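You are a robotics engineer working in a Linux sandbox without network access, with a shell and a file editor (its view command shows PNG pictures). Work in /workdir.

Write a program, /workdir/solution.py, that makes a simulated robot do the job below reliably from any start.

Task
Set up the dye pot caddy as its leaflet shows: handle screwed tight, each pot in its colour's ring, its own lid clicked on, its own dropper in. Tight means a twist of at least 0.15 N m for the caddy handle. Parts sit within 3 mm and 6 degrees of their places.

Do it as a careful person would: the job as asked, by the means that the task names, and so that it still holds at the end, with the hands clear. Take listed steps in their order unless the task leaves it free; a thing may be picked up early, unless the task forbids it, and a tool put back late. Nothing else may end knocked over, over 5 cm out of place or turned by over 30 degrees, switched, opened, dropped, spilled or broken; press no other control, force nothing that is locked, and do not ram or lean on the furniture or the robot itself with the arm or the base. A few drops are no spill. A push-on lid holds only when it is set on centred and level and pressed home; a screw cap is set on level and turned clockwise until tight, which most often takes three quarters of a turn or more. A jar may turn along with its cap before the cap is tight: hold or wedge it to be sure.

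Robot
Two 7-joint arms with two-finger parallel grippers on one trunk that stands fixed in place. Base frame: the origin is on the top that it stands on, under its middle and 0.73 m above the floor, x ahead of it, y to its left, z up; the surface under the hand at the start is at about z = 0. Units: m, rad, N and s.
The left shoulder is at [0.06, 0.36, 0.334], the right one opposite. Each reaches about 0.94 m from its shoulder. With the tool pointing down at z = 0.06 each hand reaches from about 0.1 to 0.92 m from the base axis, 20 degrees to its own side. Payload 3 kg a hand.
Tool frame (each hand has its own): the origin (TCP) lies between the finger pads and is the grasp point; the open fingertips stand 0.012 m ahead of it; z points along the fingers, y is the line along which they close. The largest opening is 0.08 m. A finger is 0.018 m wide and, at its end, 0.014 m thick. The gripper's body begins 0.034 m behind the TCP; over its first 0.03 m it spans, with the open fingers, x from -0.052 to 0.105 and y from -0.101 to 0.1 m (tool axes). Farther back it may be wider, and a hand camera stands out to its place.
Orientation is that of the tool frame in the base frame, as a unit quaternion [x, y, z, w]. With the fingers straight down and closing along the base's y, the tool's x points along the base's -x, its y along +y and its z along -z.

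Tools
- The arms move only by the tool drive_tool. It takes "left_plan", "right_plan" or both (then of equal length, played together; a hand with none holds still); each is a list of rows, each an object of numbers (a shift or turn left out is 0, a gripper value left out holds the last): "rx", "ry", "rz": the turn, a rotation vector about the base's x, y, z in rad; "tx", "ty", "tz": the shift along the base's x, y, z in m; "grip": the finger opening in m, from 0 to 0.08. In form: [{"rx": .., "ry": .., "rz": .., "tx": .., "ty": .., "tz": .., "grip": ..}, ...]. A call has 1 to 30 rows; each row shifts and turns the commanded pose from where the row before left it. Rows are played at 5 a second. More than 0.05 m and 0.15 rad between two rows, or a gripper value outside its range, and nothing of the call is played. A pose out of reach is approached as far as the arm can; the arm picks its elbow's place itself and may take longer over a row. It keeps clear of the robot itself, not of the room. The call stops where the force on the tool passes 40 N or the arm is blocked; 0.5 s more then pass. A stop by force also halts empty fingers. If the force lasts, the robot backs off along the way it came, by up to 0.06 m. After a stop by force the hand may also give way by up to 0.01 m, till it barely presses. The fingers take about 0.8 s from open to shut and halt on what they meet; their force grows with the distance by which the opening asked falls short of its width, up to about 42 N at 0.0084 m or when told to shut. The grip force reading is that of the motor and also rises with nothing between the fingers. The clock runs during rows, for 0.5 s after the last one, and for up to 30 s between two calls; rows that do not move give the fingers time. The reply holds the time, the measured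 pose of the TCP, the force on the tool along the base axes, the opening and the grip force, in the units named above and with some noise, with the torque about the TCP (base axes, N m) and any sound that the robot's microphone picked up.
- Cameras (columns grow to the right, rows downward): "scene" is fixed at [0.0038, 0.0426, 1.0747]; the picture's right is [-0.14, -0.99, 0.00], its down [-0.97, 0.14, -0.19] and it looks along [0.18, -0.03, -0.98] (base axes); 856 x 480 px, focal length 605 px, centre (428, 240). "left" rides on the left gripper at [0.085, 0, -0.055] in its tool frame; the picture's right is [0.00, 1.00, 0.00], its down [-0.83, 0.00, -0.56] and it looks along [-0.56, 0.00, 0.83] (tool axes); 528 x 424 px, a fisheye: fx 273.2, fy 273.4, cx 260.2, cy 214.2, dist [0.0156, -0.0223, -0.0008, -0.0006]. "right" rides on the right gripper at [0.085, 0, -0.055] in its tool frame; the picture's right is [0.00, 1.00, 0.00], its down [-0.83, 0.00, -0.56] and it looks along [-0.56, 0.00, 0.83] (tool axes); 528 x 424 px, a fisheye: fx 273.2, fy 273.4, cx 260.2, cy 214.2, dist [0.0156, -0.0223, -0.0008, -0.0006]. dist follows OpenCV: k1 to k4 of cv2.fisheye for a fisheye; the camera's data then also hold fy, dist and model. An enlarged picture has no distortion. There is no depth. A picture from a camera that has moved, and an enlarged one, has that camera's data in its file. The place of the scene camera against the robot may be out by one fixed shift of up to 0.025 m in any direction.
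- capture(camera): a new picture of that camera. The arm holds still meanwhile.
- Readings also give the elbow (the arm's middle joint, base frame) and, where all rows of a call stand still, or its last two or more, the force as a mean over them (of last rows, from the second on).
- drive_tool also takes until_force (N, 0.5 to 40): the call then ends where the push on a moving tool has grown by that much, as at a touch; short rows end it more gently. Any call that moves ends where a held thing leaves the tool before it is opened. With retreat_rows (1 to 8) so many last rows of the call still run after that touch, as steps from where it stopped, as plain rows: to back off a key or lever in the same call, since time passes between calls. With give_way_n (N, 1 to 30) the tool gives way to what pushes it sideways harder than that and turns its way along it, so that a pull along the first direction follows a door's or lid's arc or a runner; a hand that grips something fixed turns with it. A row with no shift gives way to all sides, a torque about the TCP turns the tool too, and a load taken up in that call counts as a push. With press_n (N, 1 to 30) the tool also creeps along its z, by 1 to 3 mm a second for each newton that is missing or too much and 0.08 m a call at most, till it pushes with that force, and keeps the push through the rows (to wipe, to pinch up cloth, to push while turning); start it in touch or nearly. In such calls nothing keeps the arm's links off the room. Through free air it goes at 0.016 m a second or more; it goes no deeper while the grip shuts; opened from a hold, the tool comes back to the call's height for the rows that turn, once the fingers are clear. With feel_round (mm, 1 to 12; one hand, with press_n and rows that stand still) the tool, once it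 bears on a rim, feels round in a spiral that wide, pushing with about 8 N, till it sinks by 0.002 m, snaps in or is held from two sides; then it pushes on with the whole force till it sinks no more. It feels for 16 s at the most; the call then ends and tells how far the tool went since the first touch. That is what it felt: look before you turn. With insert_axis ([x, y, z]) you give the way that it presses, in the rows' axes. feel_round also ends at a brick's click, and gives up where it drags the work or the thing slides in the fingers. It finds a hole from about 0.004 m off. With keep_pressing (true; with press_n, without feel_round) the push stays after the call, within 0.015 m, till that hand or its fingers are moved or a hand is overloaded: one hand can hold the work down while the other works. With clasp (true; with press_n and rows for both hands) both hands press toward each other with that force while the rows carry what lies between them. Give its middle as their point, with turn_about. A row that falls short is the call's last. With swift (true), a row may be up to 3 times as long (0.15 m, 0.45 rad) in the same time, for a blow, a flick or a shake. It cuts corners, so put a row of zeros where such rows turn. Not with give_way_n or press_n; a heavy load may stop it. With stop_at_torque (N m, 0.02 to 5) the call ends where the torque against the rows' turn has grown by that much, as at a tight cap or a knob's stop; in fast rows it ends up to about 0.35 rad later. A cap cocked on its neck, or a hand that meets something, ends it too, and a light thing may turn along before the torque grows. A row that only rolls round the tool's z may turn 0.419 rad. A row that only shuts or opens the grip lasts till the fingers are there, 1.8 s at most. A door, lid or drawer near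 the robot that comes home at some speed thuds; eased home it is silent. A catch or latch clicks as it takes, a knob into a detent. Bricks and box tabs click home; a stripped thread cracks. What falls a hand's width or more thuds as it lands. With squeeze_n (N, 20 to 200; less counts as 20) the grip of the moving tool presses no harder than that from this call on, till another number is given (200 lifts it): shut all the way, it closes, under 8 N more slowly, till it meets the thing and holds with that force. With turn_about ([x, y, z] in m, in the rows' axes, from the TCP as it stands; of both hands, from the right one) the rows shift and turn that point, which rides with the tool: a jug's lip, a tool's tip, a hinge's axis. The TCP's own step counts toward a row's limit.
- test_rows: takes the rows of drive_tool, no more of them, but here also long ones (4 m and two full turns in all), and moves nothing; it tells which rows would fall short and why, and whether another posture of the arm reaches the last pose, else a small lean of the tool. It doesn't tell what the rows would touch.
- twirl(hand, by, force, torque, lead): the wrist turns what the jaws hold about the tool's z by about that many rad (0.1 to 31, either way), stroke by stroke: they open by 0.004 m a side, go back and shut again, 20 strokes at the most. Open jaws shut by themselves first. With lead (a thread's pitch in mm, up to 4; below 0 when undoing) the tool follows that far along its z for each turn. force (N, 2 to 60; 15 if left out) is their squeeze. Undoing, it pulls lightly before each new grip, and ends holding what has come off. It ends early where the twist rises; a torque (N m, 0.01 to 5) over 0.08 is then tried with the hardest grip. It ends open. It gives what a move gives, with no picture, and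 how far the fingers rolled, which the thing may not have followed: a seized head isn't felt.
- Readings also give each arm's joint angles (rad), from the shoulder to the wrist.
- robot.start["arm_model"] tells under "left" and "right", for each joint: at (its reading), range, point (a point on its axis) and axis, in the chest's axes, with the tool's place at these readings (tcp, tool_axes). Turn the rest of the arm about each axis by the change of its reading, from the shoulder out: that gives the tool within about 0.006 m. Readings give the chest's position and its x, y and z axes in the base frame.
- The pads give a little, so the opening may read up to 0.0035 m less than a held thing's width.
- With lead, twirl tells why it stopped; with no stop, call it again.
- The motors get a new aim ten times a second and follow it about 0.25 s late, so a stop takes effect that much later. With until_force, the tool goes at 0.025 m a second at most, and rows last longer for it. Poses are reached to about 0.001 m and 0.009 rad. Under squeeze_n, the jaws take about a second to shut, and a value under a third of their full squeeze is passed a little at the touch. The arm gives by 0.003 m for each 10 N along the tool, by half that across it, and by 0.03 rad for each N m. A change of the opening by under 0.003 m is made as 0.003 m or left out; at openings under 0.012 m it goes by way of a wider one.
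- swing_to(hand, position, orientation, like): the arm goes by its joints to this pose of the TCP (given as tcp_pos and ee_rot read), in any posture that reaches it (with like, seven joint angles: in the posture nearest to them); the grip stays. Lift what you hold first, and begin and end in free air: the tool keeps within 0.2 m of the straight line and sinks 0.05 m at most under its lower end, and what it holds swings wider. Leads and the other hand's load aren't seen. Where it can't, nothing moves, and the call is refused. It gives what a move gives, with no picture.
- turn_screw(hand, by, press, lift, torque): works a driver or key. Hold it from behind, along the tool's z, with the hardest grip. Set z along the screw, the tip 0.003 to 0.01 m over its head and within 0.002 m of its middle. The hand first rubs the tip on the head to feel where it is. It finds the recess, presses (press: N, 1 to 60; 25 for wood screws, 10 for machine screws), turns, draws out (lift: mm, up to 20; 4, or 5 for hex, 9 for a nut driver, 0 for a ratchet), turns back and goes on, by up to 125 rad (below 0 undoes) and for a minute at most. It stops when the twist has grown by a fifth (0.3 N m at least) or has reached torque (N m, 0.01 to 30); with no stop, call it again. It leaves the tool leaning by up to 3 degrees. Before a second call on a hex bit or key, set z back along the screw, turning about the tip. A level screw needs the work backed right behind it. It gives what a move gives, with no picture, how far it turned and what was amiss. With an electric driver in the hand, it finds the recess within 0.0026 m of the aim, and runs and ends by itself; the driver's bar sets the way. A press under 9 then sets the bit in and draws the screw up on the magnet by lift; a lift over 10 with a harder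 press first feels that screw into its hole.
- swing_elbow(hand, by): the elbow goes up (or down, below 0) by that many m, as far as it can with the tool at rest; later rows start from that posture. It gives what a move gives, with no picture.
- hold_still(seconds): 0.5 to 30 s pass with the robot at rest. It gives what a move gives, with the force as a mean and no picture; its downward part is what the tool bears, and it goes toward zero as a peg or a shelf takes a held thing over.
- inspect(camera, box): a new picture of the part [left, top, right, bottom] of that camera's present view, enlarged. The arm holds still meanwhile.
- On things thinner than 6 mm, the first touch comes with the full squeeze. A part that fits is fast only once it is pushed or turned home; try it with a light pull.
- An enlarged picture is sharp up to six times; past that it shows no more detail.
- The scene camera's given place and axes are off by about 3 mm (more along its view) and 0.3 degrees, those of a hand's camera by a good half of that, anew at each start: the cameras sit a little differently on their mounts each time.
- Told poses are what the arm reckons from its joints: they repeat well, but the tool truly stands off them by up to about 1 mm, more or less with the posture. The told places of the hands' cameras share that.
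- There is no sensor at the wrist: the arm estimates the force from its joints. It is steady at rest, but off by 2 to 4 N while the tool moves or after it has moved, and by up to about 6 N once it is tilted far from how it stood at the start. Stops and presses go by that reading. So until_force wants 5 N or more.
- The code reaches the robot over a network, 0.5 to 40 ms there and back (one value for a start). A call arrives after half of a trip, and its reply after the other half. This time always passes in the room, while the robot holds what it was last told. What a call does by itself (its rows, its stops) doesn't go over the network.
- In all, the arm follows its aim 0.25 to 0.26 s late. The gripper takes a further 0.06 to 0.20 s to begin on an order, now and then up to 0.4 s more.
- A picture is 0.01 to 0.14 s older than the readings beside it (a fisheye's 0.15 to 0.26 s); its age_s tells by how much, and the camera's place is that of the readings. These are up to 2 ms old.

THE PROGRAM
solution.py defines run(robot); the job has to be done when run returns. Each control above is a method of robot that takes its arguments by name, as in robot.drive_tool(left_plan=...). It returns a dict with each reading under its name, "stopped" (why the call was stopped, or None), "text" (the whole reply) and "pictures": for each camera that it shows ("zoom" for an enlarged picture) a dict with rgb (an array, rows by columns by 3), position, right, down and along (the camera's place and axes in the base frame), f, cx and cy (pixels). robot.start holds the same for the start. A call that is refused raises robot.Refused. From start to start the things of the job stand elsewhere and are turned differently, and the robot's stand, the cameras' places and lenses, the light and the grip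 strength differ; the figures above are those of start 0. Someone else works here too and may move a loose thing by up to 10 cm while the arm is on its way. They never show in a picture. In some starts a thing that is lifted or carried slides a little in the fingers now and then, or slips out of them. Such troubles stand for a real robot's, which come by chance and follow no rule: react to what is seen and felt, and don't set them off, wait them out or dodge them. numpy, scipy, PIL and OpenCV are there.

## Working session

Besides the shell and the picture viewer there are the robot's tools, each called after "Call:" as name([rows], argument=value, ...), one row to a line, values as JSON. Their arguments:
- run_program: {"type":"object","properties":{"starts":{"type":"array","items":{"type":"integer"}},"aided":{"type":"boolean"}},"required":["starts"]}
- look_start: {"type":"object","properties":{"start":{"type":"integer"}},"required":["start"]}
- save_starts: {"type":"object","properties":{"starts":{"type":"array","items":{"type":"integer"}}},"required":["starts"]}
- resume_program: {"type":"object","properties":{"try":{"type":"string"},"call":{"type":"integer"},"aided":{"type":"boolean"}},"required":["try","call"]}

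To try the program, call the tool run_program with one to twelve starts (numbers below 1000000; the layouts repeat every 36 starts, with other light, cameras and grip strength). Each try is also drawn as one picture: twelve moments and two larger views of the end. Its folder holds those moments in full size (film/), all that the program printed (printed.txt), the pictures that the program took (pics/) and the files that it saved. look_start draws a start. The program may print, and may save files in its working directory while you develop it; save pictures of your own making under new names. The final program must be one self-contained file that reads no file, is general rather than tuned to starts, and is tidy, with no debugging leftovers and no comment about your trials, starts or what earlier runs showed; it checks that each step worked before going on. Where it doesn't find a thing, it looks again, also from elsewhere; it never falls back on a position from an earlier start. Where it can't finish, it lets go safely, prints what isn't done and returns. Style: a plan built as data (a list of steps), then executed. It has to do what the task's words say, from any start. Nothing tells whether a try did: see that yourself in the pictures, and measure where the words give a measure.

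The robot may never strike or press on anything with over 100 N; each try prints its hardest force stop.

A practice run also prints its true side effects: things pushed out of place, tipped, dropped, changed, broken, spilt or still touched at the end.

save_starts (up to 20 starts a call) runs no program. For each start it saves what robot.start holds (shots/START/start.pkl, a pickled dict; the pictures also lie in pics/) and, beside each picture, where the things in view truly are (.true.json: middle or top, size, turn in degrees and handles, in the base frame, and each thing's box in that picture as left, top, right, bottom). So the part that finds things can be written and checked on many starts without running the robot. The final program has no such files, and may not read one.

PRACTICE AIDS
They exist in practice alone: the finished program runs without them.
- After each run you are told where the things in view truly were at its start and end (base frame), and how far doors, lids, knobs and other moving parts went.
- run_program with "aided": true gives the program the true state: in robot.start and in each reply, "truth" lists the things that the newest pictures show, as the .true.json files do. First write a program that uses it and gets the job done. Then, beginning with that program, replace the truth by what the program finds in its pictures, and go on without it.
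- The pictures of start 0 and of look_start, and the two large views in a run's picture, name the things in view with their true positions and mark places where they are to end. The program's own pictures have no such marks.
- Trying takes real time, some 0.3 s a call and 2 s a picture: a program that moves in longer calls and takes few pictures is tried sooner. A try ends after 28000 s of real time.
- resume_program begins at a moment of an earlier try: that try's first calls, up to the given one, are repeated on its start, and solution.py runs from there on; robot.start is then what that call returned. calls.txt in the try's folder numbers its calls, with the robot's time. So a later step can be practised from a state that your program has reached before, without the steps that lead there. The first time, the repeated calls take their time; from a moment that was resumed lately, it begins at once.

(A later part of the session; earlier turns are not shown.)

```bash
cd /workdir; ls; ls dev dev/parts; wc -l dev/parts/*; cat dev/parts/70_job.py
```

```text
__pycache__
dev
pics
runs
shots
solution.py
start0
view
dev:
bias.py
build.sh
cam0.py
drop2.py
dsum.sh
ed.py
exp_self.py
fake.py
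inhand.py
kin0.py
layouts.py
lg.sh
lib0.py
mast.py
mkresume.py
montage.py
off.py
others.pkl
pad.py
parts
parts_021
parts_023
parts_025
parts_028
parts_030
parts_032
parts_shove
plotw.py
prof.py
resurvey.py
seestray.py
strayplan.py
strayplot.py
strays.py
sum.sh
tail.py
tail_drop.py
tail_probe.py
tail_resume.py
tail_survey.py
tail_tight.py
why.py

dev/parts:
10_head.py
20_things.py
30_vision.py
40_world.py
50_body.py
60_motion.py
70_job.py
80_plan.py
  118 dev/parts/10_head.py
  127 dev/parts/20_things.py
  342 dev/parts/30_vision.py
  244 dev/parts/40_world.py
  157 dev/parts/50_body.py
  311 dev/parts/60_motion.py
  589 dev/parts/70_job.py
   55 dev/parts/80_plan.py
 1943 total
# ----------------------------------------------------------------------------------------- the job

def circles_of(model, pose):
    return np.concatenate([placed(pose @ offset, surface(profile)[2][:, ::6]).reshape(-1, 3)
                           for _, profile, offset in model])


def other_than(hand):
    return HANDS[1 - HANDS.index(hand)]


@dataclass
class Hold:
    """A part between the fingers."""
    part: Part
    grasp: Grasp
    pose: np.ndarray        # in the tool's frame
    origin: list            # where it may be put back


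class Job:
    """The skills that the steps of the plan are made of."""

    def __init__(self, robot):
        self.arms, self.world = Arms(robot), World()
        self.hand = HANDS[0]                # the hand at work; the other one is parked
        self.hold = None                    # what that hand holds
        self.opening = .08                  # the finger gap at which it lets go
        self.way_out = None                 # the pose to which it has to go back before it can swing
        self.failed = []                    # stances from which it did not go on well
        self.daring = 0.                    # how much closer than usual the hand may come to things
        self.fresh = False                  # nothing has been touched since the last survey
        self.turned = 0.                    # how far the handle has been screwed

    @property
    def tool(self):
        return self.arms.tool(self.hand)

    # Getting about

    def room(self, hand, gap, but=(), hold=None, parked=True):
        other = PARKED if parked else self.arms.joints(other_than(hand))
        load = load_balls(hold.part, hold.pose) if hold else np.zeros((0, 4))
        return Room(hand, self.world.solids(but), other, gap, load, self.daring)

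    def travel(self, hand, goal):
        """Swing an arm to a posture, round everything that is known."""
        arms, refused = self.arms, []
        room = self.room(hand, arms.gap(hand), hold=self.hold if hand == self.hand else None, parked=False)
        for _ in range(4):
            if np.abs(arms.joints(hand) - goal).max() < (.1 if goal is PARKED else .02):
                return
            for joints in route(room, arms.joints(hand), goal, refused):
                try:
                    arms.swing(hand, joints)
                except Blocked:
                    refused.append(np.r_[arms.joints(hand), joints])
                finally:
                    self.check_hold()
                if np.abs(arms.joints(hand) - joints).max() > .2:
                    break
            else:
                return
        raise Blocked('the arm does not take the posture asked for')

    def use(self, hand):
        self.travel(other_than(hand), PARKED)
        self.hand = hand

    def untried(self, options):
        return [one for one in options if not any(map(one.is_like, self.failed))]

    def take_stance(self, options):
        """Go to the look-out of the best stance that the robot can carry through, if there is one."""
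        def cost(stance):
            return stance.cost + .1 * length((stance.joints - self.arms.joints(stance.hand)) * [1, 1, 1, 1, 1, 1, .5])

        for _ in range(4):
            stance = min(self.untried(options), key=cost, default=None)
            if stance is None:
                break
            self.use(stance.hand)
            if stance.grasp:
                self.opening = stance.grasp.opening
                self.arms.grip(self.hand, self.opening)
            try:
                self.travel(self.hand, stance.joints)
                self.arms.check_path(self.hand, stance.path)
                return stance
            except Blocked:
                self.failed.append(stance)
        return None

    def check_hold(self):
        if self.hold and self.arms.gap(self.hand) < self.hold.grasp.width / 2:
            part, self.hold = self.hold.part, None
            part.astray = True
            raise Trouble(f'the {part} slipped out of the fingers')

    def glide(self, goal, within=.003):
        try:
            self.arms.glide(self.hand, goal, within)
        finally:
            self.check_hold()

    def back_out(self):
        if self.way_out is not None:
            goal, self.way_out = self.way_out, None
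            self.glide(goal, .005)

    # Looking

    def raise_hands(self):
        """From wherever they start, bring the open hands up over everything."""
        for hand in HANDS:
            tool = self.arms.tool(hand)
            self.arms.glide(hand, shifted(tool, UP * max(.38 - tool[2, 3], 0)), .01)
            self.arms.glide(hand, shifted(self.arms.tool(hand), [min(.5 - tool[0, 3], 0), 0, 0]), .01)

    def look_from(self, hand, tool, of=None):
        """A picture from this pose of a tool, if the arm can get there."""
        found = postures(hand, tool)
        found = found[self.room(hand, .08).of_arm(found) > .02] if len(found) else found
        if len(found):
            with suppress(Blocked):
                self.use(hand)
                self.arms.grip(hand, .08)
                self.travel(hand, found[np.argmin(strain(found))])
                return self.arms.picture(hand, of)
        return None

    def look_round(self, views):
        hands = self.hand, other_than(self.hand)
        return list(filter(None, (self.look_from(hand, mirrored(hand, tool_pose(point, yaw * DEG, tilt * DEG)))
                                  for hand in hands for point, yaw, tilt in views)))

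    def look_closely(self, point):
        """Enlarged pictures of a point from four sides, as far as the arms reach."""
        box, pictures = point + list(itertools.product((-.06, .06), (-.06, .06), (-.03, .03))), []
        for yaws in YAWS[::4].reshape(4, 3):
            tools = [tool_pose([*point[:2] - .07 * about_z(yaw)[:2, 0], .22], yaw, 0) for yaw in yaws]
            tries = (self.look_from(hand, tool, box) for hand in (self.hand, other_than(self.hand)) for tool in tools)
            pictures += itertools.islice(filter(None, tries), 1)
        return pictures

    def hunt(self, part, pictures):
        """Find a part that does not rest in one of the usual ways."""
        found = [(FAINT, None)]
        for point in self.world.whereabouts(pictures, part):
            close = self.look_closely(point)
            if len(close) > 1:
                found.append(self.world.trace(pictures, close, part, point))
            if found[-1][0] > SURE:
                break
        _, pose = max(found, key=lambda one: one[0])
        if pose is None:
            part.astray = part.pose is None
        else:
            self.world.settle(part, pose)

    def survey(self, thorough=False):
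        """Look over the whole table with both hands and find everything, from more places where that is needed."""
        world, pictures = self.world, self.look_round(VIEWS)
        if thorough or world.read(pictures):
            pictures += self.look_round(MORE_VIEWS)
            world.read(pictures)
        if world.caddy is None or world.leaflet is None:
            raise Trouble('the caddy or its leaflet is not in sight')
        world.read_others(pictures)
        for part in world.parts:
            if not part.home and (part.astray or part.pose is None):
                self.hunt(part, pictures)
                world.read_others(pictures)
        self.fresh = True

    def check_surroundings(self):
        """Make sure that nothing has been put under the hand since the last survey."""
        if self.fresh:
            return
        picture, known = self.arms.picture(self.hand), self.world.known() + self.world.others
        colours = [colour for colour in COLOURS if not self.hold or colour != self.hold.part.colour]
        rows, columns = np.nonzero(strange_pixels(picture, accounted_for(picture, known), colours)[::3, ::3])
        ends = picture.on_level(3 * np.c_[columns, rows], .01)
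        rays = np.linspace(picture.eye, ends[length((ends - picture.tool[:3, 3])[:, :2]) < .16], 50)
        if (distance_to(known, rays).min(0) > .008).sum() > 28:
            raise Trouble('something has been moved')

    def close_up(self, model, pose):
        """An enlarged picture of a model; the held part and the handle on the caddy count as in the way."""
        picture, handle = self.arms.picture(self.hand, circles_of(model, pose)), self.world.handle
        if self.hold:
            picture.hide(self.hold.part.whole_model, picture.tool @ self.hold.pose)
        if handle.home:
            picture.hide(handle.model, self.world.place_of(handle))
        return picture

    def look_at(self, part, either_way=False):
        """Measure a loose part from close by. Gives how far it is from where it was thought to be."""
        pose, picture = part.pose, self.arms.picture(self.hand, circles_of(part.model, part.pose))
        guesses = [pose]
        if part.lying and either_way:
            guesses.append(pose_of(2 * part.middle(pose) * [1, 1, 0], about_z(np.pi)) @ pose)
        spread = [.006, .006, .0003, 0, 0, .1 if part.lying else 0]
        fits = [fit([picture], part.model, guess, spread, CLOSE_REACHES, part.middle(guess)) for guess in guesses]
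        scores = [agreement(picture, part.model, one, .0009) for one in fits]
        if max(scores) < .4:
            raise Trouble(f'the {part} is not where it was')
        part.pose = fits[np.argmax(scores)]
        return length(placed(part.pose - pose, UP * part.spec.grip))

    def look_in_hand(self):
        """Measure how the held part sits between the fingers; it may have slid down or swung there."""
        def fitted(slide, swing):
            spread = [.001, .0003, .001, .004, .04 if part.spec.tube or swing else .012, 0]
            guess = shifted(tool @ pose_of(0, about_y(swing)) @ self.hold.pose, -UP * slide)
            pose = fit([picture], model, guess, np.kron(np.eye(2), tool[:3, :3]) * spread, CLOSE_REACHES[1:],
                       tool[:3, 3])
            return agreement(picture, model, pose, .0005) - .05 * bool(slide) - .12 * bool(swing), pose

        part, model, tool = self.hold.part, self.hold.part.whole_model, self.tool
        held = tool @ self.hold.pose
        picture = self.arms.picture(self.hand, np.r_[circles_of(model, held), circles_of(model, held) - .012 * UP])
        found = [fitted(slide, 0) for slide in SLIDES]
        if max(score for score, _ in found) < .65:
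            found += [fitted(slide, swing) for slide in SLIDES[:6:2] for swing in SWINGS]
        score, pose = max(found, key=lambda one: one[0])
        moved = length(placed(pose - held, [[0, 0, 0], UP * part.spec.height])).max()
        if score > .4 and (part.spec.tube or moved > .002):     # a smaller change is within the error of this look
            self.hold.pose = np.linalg.inv(tool) @ pose

    def look_at_caddy(self, colours=COLOURS):
        """Measure the caddy from close by, by these rings and what is in them."""
        world, model = self.world, self.world.caddy_model(colours)
        picture = self.close_up(model, world.caddy)
        caddy = fit([picture], model, world.caddy, [.006, .006, .0003, 0, 0, .05 * (len(colours) > 1)], CLOSE_REACHES)
        if agreement(picture, model, caddy, .0009) < .4:
            raise Trouble('the caddy is not where it was')
        world.caddy = caddy
        return picture

    def look_at_place(self, part):
        """Measure the place where a part is to go; a pot has some play in its ring."""
        picture = self.look_at_caddy(COLOURS if part.kind == 'handle' else [part.colour])
        place = self.world.place_of(part)
        for below in self.world.under(part)[-1:]:
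            top = fit([picture], below.model, self.world.place_of(below), [.001, .001, .0003, 0, 0, 0], (.002, .001))
            place[:2, 3] = top[:2, 3]
        return place

    def check_home(self, part):
        """Make sure by sight that a part has stayed in its ring or on its pot."""
        picture = self.close_up(self.world.caddy_model([part.colour]), self.world.caddy)
        if self.world.sighting([picture], part) < -.05:
            part.home, part.astray = False, True
            raise Trouble(f'the {part} has not stayed in its place')

    # Choosing how

    def picking(self, part, hand, grasp):
        paths, up = [], UP if part.lying else part.pose[:3, 2]
        for tool in grasp.tools:
            if abs(tool[:3, 1] @ up) < .01:
                paths.append(path_to(tool, APPROACH * up))
            if tool[:3, 2] @ up > -.99 and (part.lying or not part.spec.tube):
                paths.append(path_to(tool, -APPROACH * tool[:3, 2]))
        paths, solids = np.reshape(paths, (-1, 5, 4, 4)), self.world.solids([part])
        if not part.spec.tube:
            balls = load_balls(part, part.pose)
            ways = paths[:, :-1, None, :3, 3] - paths[:, -1:, None, :3, 3]
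            paths = paths[(distance_to(solids, balls[:, :3] + ways) - balls[:, 3]).min((1, 2))
                          > min((distance_to(solids, balls[:, :3]) - balls[:, 3]).min() - .001, TIGHT)]
        rooms = self.room(hand, grasp.opening, [part]), self.room(hand, grasp.opening)
        return self.untried(stances(*rooms, paths))

    def placing(self, hand, hold, place):
        part = hold.part
        rooms = (self.room(hand, hold.grasp.opening, [part] + self.world.under(part)),
                 self.room(hand, hold.grasp.width, [part], hold))
        with_view, without = placing_paths(part, hold.pose, place)
        return (self.untried(stances(*rooms, with_view, True))
                or [replace(one, cost=one.cost + 1) for one in self.untried(stances(*rooms, without, True))])

    def free_spots(self, part, avoid=None):
        """Places on the table, in front of the leaflet, to stand a part on for a while; the roomiest first."""
        middle = np.array([.38, self.world.leaflet[1, 3], .01])
        points = middle + [(x, y, 0) for x in np.arange(-.22, .18, .02) for y in np.arange(-.40, .41, .02)]
        points = points if avoid is None else points[length(points - avoid) > .2]
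        room = distance_to(self.world.solids([part]), points)
        spots = []
        for point in points[np.argsort(.15 * length((points - middle) * [1, .5, 0]) - np.minimum(room, .11))]:
            if len(spots) < 12 and all(length(point[:2] - spot[:2, 3]) > .07 for spot in spots):
                spots.append(pose_of(point * [1, 1, 0]))
        return spots

    def onward(self, part, poses, places, steepest):
        """The first few of these poses on the table from which a part could go on to one of the places."""
        before, found, solids = (part.pose, part.astray), [], self.world.solids([part])
        for part.pose, part.astray in zip(poses, itertools.repeat(False)):
            balls = load_balls(part, part.pose)
            if ((distance_to(solids, balls[:, :3]) - balls[:, 3]).min() > .02
                    and self.ways_to(part, places, steepest, enough=1)):
                found.append(part.pose)
                if len(found) == 4:
                    break
        part.pose, part.astray = before
        return found

    def stations(self, part, avoid=None):
        """Where a part can be put next, with the steepest grasp for that: home, stood on a free spot, laid on one."""
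        def laid(spots):
            return [spot @ pose_of(0, about_z(yaw)) @ part.on_its_side() for spot in spots for yaw in YAWS[::6]]

        home, spots = ([self.world.place_of(part)], part.spec.steepest), self.free_spots(part, avoid)
        yield home
        if part.spec.tube:
            yield self.onward(part, laid(spots), *home), np.pi
        else:
            stood = self.onward(part, spots, *home), 70 * DEG
            yield stood
            yield laid(spots[:6]) if part.kind == 'lid' else self.onward(part, laid(stood[0]), *stood), np.pi

    def ways_to(self, part, places, steepest, enough=np.inf):
        """Stances for taking a part so that it can then be set on one of these places."""
        found = []
        for grasp, hand in itertools.product(grasps(part), HANDS):
            if not places or len(found) >= enough or grasp.penalty > min([one.cost for one in found], default=np.inf):
                break
            picks = self.picking(part, hand, grasp) if grasp.slant <= steepest else []
            if not picks:
                continue
            hold = Hold(part, grasp, pinched(picks[0].path[-1], part.pose), [])
            for end in itertools.islice(filter(None, (self.placing(hand, hold, place) for place in places)), 1):
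                extra = grasp.penalty + end[0].cost + .3 * (hand != self.hand)
                found += [replace(pick, cost=pick.cost + extra, grasp=grasp) for pick in picks]
        return found

    def moves(self, part):
        """What could be taken next on a part's way home, and where to: the part, or else one that is in its way."""
        for station in itertools.islice(self.stations(part), 3 if part.lying else 2):
            yield part, *station
        middle = part.middle(part.pose) * [1, 1, 0]
        others = [one for one in self.world.parts if one.kind in ('pot', 'lid') and one is not part and not one.home
                  and one.pose is not None and length(one.pose[:3, 3] - middle) < .18]
        for other in sorted(others, key=lambda one: length(one.pose[:3, 3] - middle) - one.spec.height):
            yield other, *next(itertools.islice(self.stations(other, middle), 1, None))

    def next_move(self, part):
        """The part to take next, the stances for it, and the spots where it is put down unless it goes home."""
        for self.daring in (0., DARING)[part.astray:]:
            for number, (taken, places, steepest) in enumerate(self.moves(part)):
                options = self.ways_to(taken, places, steepest)
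                if options:
                    self.daring += .001     # in the fingers it will not sit quite as planned
                    return taken, options, places if number else []
        self.failed.clear()
        raise Blocked(f'the {part} cannot be taken so that it fits its place')

    # Handling

    def reach(self, part, stance, look):
        """Bring the open fingers from the look-out round a part. Tells whether it lies as was thought."""
        def path():
            moved, point = part.pose @ np.linalg.inv(planned), stance.path[-1, :3, 3]
            return pose_of(placed(moved, point), about_z(heading(moved[:, 0]))) @ pose_of(-point) @ stance.path

        arms, planned = self.arms, part.pose
        if look and self.look_at(part, either_way=True) > .015:
            return False
        self.fresh, self.way_out = False, path()[0]
        self.glide(path()[2], .001)
        for _ in range(2):
            if arms.miss(self.hand, path()[-1]) > .003:
                arms.feel(self.hand, path()[-1], 9)
        if arms.miss(self.hand, path()[-1]) > .003:
            raise Trouble(f'the fingers met something on the way to the {part}')
        if look and self.look_at(part) > .008:
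            return False
        self.glide(path()[-1], .0015)
        return True

    def take(self, part, options):
        """Try to pick a part up."""
        stance = self.take_stance(options)
        if stance is None:
            return
        self.check_surroundings()
        self.failed.append(stance)
        astray, part.astray = part.astray, True     # unless the following goes well
        if self.reach(part, stance, look=not astray):
            pose = pinched(self.tool, part.pose)
            self.arms.grip(self.hand, 0, squeeze_n=part.spec.squeeze)
            if abs(self.arms.gap(self.hand) - stance.grasp.width) > .004:
                raise Trouble(f'the fingers did not close on the {part}')
            self.hold = Hold(part, stance.grasp, pose, [] if astray else [part.pose])
            part.pose = None
        part.astray = False
        self.failed.pop()
        self.back_out()
        if self.hold:
            self.look_in_hand()

    def tool_for(self, place):
        """The tool's pose, turned no more than needed, that sets the held part on a place."""
        now = self.tool @ self.hold.pose
        return pose_of(place[:3, 3], turn_onto(now[:3, 2], place[:3, 2]) @ now[:3, :3]) @ np.linalg.inv(self.hold.pose)

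    def height_over(self, place):
        return (self.tool @ self.hold.pose)[2, 3] - place[2, 3]

    def lower(self, place, entry):
        """Bring the held part over a place, then down by feel; entry is how high over it the first touch can be."""
        self.fresh, self.way_out = False, shifted(self.tool_for(place), UP * self.height_over(place))
        self.glide(self.way_out, .006)
        if self.hold.part.spec.tube:    # its pale tip stands out best just above the colour of the lid
            self.glide(shifted(self.tool_for(place), UP * (entry + .014)))
            self.look_in_hand()
        self.glide(shifted(self.tool_for(place), UP * (entry + .009)), .0008)
        self.arms.feel(self.hand, shifted(self.tool_for(place), UP * -.006), 7)
        self.check_hold()

    def let_go(self):
        """Open the fingers and draw them off the part."""
        self.hold = None
        self.arms.ease(self.hand)
        self.way_out = way_off(self.tool)
        self.arms.grip(self.hand, self.opening)
        self.back_out()

    def put_down(self, places):
        """Set the held part on one of these places on the table."""
        part = self.hold.part
        for place in places:
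            if self.take_stance(self.placing(self.hand, self.hold, place)):
                self.check_surroundings()
                self.look_in_hand()
                self.lower(place, BLOCK_TOP if part.spec.tube and not lies(place) else .002)
                if self.height_over(place) > .004:
                    self.arms.feel(self.hand, shifted(self.tool_for(place), UP * -.006), 10)
                if self.height_over(place) < .012:
                    part.pose, part.astray = place, part.kind == 'lid' and lies(place)
                    return self.let_go()
                self.back_out()
        raise Blocked(f'there is no room to put the {part} down')

    def put_back(self):
        self.fresh = True
        further = (place for places, _ in itertools.islice(self.stations(self.hold.part), 1, None) for place in places)
        self.put_down(itertools.chain(self.hold.origin, further))

    def fetch(self, part):
        """Get a part into a hand that can bring it home, by way of free spots where that is needed."""
        for _ in range(12):
            if part.pose is None:
                raise Trouble(f'the {part} is not in sight')
            taken, options, spots = self.next_move(part)
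            self.take(taken, options)
            if self.hold and not spots:
                return
            if self.hold:
                self.put_down(spots)
                self.failed.clear()
                if taken.astray:
                    self.survey()
        raise Blocked(f'the {part} cannot be taken so that it fits its place')

    def seat(self, part, place, feel_round):
        """Push the held part home and tell whether it is: by its depth, or by the click of a lid."""
        def home():
            self.check_hold()
            if part.kind == 'lid':
                return (any('snap' in sound for sound in self.arms.heard)
                        or self.arms.push(self.hand) > 22 and self.height_over(place) < .001)
            return self.height_over(place) < min(depth / 2, .007)

        depth = part.spec.entry - part.spec.seat
        self.arms.heard.clear()
        self.lower(place, depth)
        if part.spec.tube and self.height_over(place) > depth - .02:
            return False
        pushes = (18, 27) if part.kind == 'lid' else (7,)
        for force in pushes:
            if not home():
                self.arms.press(self.hand, force)
        if feel_round and not part.spec.tube and not home():
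            self.arms.press(self.hand, pushes[0], feel_round=4)
        return home()

    def free_turn(self, room, way):
        """How far the wrist can turn the tool, clockwise (way = -1) or back (way = 1)."""
        sign = way if self.hand == 'left' else -way
        joints = self.arms.joints(self.hand) + np.outer(np.arange(.1, 5, .1) * sign, np.eye(7)[6])
        free = (room.of_arm(joints) > .008) & (joints[:, 6] > LOWEST[6] + .3) & (joints[:, 6] < HIGHEST[6] - .3)
        return .1 * np.cumprod(free).sum()

    def stroke(self, knob, angle, step, twist=TWIST):
        """Grip the knob, press on it and turn it clockwise. Tells whether the twist ended the turn."""
        arms, spec = self.arms, self.world.handle.spec
        self.glide(tool_pose(knob, heading(self.tool[:, 1]) - np.pi / 2, 0), .001)
        arms.grip(self.hand, 0, squeeze_n=spec.squeeze)
        if abs(arms.gap(self.hand) - spec.width) > .004:
            raise Trouble('the fingers did not close on the handle')
        arms.press(self.hand, 12)
        before = arms.joints(self.hand)
        stopped = arms.roll(self.hand, -angle, step, press_n=12, stop_at_torque=twist)
        self.turned += abs(arms.joints(self.hand) - before)[6]
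        arms.ease(self.hand)
        return 'torque' in (stopped or '')

    # The steps

    def start(self):
        self.raise_hands()
        self.survey()

    def fit_part(self, part):
        if part.home:
            return
        if not self.hold:
            self.fetch(part)
        for attempt in range(3):
            if not self.take_stance(self.placing(self.hand, self.hold, self.world.place_of(part))):
                raise Blocked(f'the arm cannot bring the {part} to its place')
            self.check_surroundings()
            self.look_in_hand()
            if self.seat(part, self.look_at_place(part), feel_round=attempt > 0):
                part.home = True
                self.failed.clear()
                self.let_go()
                if part.kind != 'handle':
                    self.check_home(part)
                return
            self.back_out()
        raise Trouble(f'the {part} does not go home')

    def tighten(self):
        """Screw the handle down, stroke by stroke, till two strokes running end at the full twist."""
        arms, handle = self.arms, self.world.handle
        self.fit_part(handle)
        handle.pose = self.world.place_of(handle)
        grasp = grasps(handle)[0]
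        stance = self.take_stance([replace(one, cost=one.cost + .3 * (hand != self.hand), grasp=grasp)
                                   for hand in HANDS for one in self.picking(handle, hand, grasp)])
        if not stance:
            raise Blocked('no arm reaches the handle on the caddy')
        self.look_at_caddy()
        knob = placed(self.world.place_of(handle), UP * (handle.spec.grip - .003))
        self.way_out = pose_of(knob + UP * APPROACH, stance.path[-1, :3, :3])
        self.glide(shifted(self.way_out, UP * -.04), .001)
        arms.feel(self.hand, shifted(self.way_out, UP * -APPROACH), 9)
        room, tight, early = self.room(self.hand, .05, [handle]), 0, 0
        while tight < 2:
            arms.grip(self.hand, .05)
            if not tight:
                arms.roll(self.hand, self.free_turn(room, 1), .4)
            self.way_out = shifted(self.tool, UP * APPROACH)
            if self.turned > 2 * THREAD:
                handle.home, self.turned = False, 0.
                raise Trouble('the handle turns and turns without getting tight')
            left = THREAD - 1.5 - self.turned
            angle, step = (1., .06) if tight else (left, .25) if left > .5 else (2.8, .1)
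            tight = tight + 1 if self.stroke(knob, min(angle, self.free_turn(room, -1), 4.5), step) else 0
            if tight == 2 and self.turned < THREAD / 2 and early < 2:       # cocked on its thread: undo it
                arms.roll(self.hand, min(self.turned + .5, self.free_turn(room, 1)), .2)
                tight, early, self.turned = 0, early + 1, 0.
        arms.grip(self.hand, .05)
        arms.roll(self.hand, NIP, .1)
        self.stroke(knob, NIP, .03, 3 * TWIST)      # takes up what the wrist undoes as it springs back from a stop
        arms.grip(self.hand, .05)
        self.way_out = shifted(self.tool, UP * APPROACH)
        self.back_out()
        self.look_at_caddy()

    def withdraw(self):
        """Back out of wherever the hand is, and empty it."""
        if not self.hold:
            self.arms.grip(self.hand, max(self.arms.gap(self.hand), self.opening))
        self.back_out()
        if self.hold:
            self.put_back()

    def recover(self, thorough):
        self.withdraw()
        self.survey(thorough)

    def finish(self):
        self.withdraw()
        for hand in (self.hand, other_than(self.hand)):
            self.travel(hand, PARKED)
```

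```bash
cd /workdir; cat dev/parts/10_head.py dev/parts/80_plan.py
```

```text
"""Set up the dye pot caddy: handle, pots, lids, droppers.

The hand cameras find every part by fitting its outline to the colours in the pictures. The moves
are planned against a model of the robot and of what stands on the table, and each step is checked
by touch, sound and sight before the next one begins. Units: m, rad, N; poses are 4 x 4 matrices.
"""
import heapq
import itertools
from contextlib import suppress
from dataclasses import dataclass, replace
from functools import lru_cache, partial

import cv2
import numpy as np
from scipy.ndimage import uniform_filter
from scipy.optimize import minimize
from scipy.spatial.transform import Rotation

HANDS = ('left', 'right')
COLOURS = ('red', 'yellow', 'green', 'blue')
UP = np.array([0., 0., 1.])
DEG = np.pi / 180

ATTEMPTS = 9                                    # for each step
TIGHT = .004                                    # least room between the hand and anything else
DARING = .0026                                  # so much of it is given up where there is no other way
APPROACH = .08                                  # length of the straight way to a part
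LOOK_OUT = .195                                 # height of the tool when it looks at a place
TWIST = .3                                      # N m to which the handle is tightened
THREAD = 6 * np.pi                              # how far it turns till then
NIP = .2                                        # the last turn, in which the pads slip on the knob
FAINT, SURE = .65, 1.15                         # weights of the evidence for a fallen part
CLOSE_REACHES = (.012, .006, .003, .0015, .001)
SLIDES = (0, .003, .006, .009, .012, .016, .02, -.004)          # how a held part may have moved in the fingers
SWINGS = np.array([-6, 6, -13, 13, -22, 22]) * DEG
YAWS = np.arange(0, 360, 7.5) * DEG
TILTS = np.array([0, -10, 10, -20, 20, -30, 30, -35, -40, 40, 45, 50]) * DEG
LYING_TILTS = np.array([45, 35, 25, 12, 0, -12, -25]) * DEG
ROLLS = np.array([0, -15, 15, -30, 30]) * DEG
SKEWS = np.array([-20, 20, -40, 40]) * DEG
# Poses of the right tool (point, yaw, tilt) from which the table is surveyed; the left one mirrors them.
VIEWS = (((.40, -.54, .32), 0, 25), ((.48, -.34, .33), 0, 28), ((.44, -.04, .35), 0, 8), ((.30, -.10, .33), 0, 35))
MORE_VIEWS = (((.30, -.08, .29), 90, 20), ((.36, -.24, .29), 180, 10), ((.36, -.40, .29), 90, 15),
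              ((.24, -.62, .30), 90, 25))


class Trouble(Exception):
    """Something did not go as planned; the step may be tried again."""


class Blocked(Trouble):
    """The arm cannot get there this way."""


MISHAPS = (Trouble, ValueError, LookupError, cv2.error)     # a picture that gives no result counts as trouble, too


# ---------------------------------------------------------------------------------------- geometry

def about_y(angle):
    c, s, o = np.cos(angle), np.sin(angle), np.zeros(np.shape(angle))
    return np.stack([c, o, s, o, o + 1, o, -s, o, c], -1).reshape(np.shape(angle) + (3, 3))


def about_z(angle):
    c, s, o = np.cos(angle), np.sin(angle), np.zeros(np.shape(angle))
    return np.stack([c, -s, o, s, c, o, o, o, o + 1], -1).reshape(np.shape(angle) + (3, 3))


def turn_by(vector):
    return Rotation.from_rotvec(vector).as_matrix()


def turn_onto(a, b):
    """The least turn that takes one direction to another."""
    across = np.cross(a, b)
    return turn_by(across * np.arctan2(length(across), a @ b) / (length(across) + 1e-12))


def turn_between(a, b):
    """The rotation vector that takes the orientation of pose a to that of pose b."""
    return Rotation.from_matrix(b[:3, :3] @ a[:3, :3].T).as_rotvec()


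def pose_of(point, axes=np.eye(3)):
    pose = np.eye(4)
    pose[:3, :3], pose[:3, 3] = axes, point
    return pose


def shifted(pose, shift):
    return pose_of(pose[:3, 3] + shift, pose[:3, :3])


def placed(pose, points):
    return np.asarray(points, float) @ pose[:3, :3].T + pose[:3, 3]


def length(vectors):
    return np.linalg.norm(vectors, axis=-1)


def heading(vector):
    return np.arctan2(vector[1], vector[0])


def lean_of(pose):
    return np.arccos(np.clip(pose[2, 2], -1, 1))


def lies(pose):
    return bool(lean_of(pose) > 45 * DEG)


def ramp(values, low, high):
    return np.clip((values - low) / (high - low), 0, 1)



# ---------------------------------------------------------------------------------------- the plan

@dataclass(eq=False)
class Step:
    stage: int          # the stages are taken in their order; within one, the order is free
    words: str
    action: object
    failures: int = 0
    done: bool = False


def plan_for(job):
    """The leaflet's steps."""
    world = job.world
    plan = [Step(0, 'look over the table', job.start),
            Step(1, 'stand the handle on its stud', partial(job.fit_part, world.handle)),
            Step(2, 'screw the handle tight', job.tighten)]
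    for stage, kind, words in ((3, 'pot', 'set the {} in its ring'), (4, 'lid', 'click the {} on'),
                               (5, 'dropper', 'put the {} in')):
        plan += [Step(stage, words.format(part), partial(job.fit_part, part))
                 for part in world.parts if part.kind == kind]
    return plan


def execute(job, plan):
    """Take the steps till all are done or one keeps failing. After trouble, everything is looked at anew."""
    upset = False
    while not all(step.done for step in plan):
        step = min((step for step in plan if not step.done), key=lambda step: (step.stage, step.failures // 2))
        if step.failures == ATTEMPTS:
            return
        try:
            if upset and step.stage:
                job.recover(thorough=step.failures > 1)
            step.action()
            step.done, upset = True, False
        except MISHAPS as trouble:
            print(f'{step.words}: {trouble}')
            step.failures, upset = step.failures + 1, True


def run(robot):
    job = Job(robot)
    plan = plan_for(job)
    execute(job, plan)
    try:
        job.finish()
    except MISHAPS as trouble:
        print('The hands are not parked:', trouble)
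    for step in plan:
        if not step.done:
            print('NOT DONE:', step.words)
    if all(step.done for step in plan):
        print('The caddy is set up.')
```

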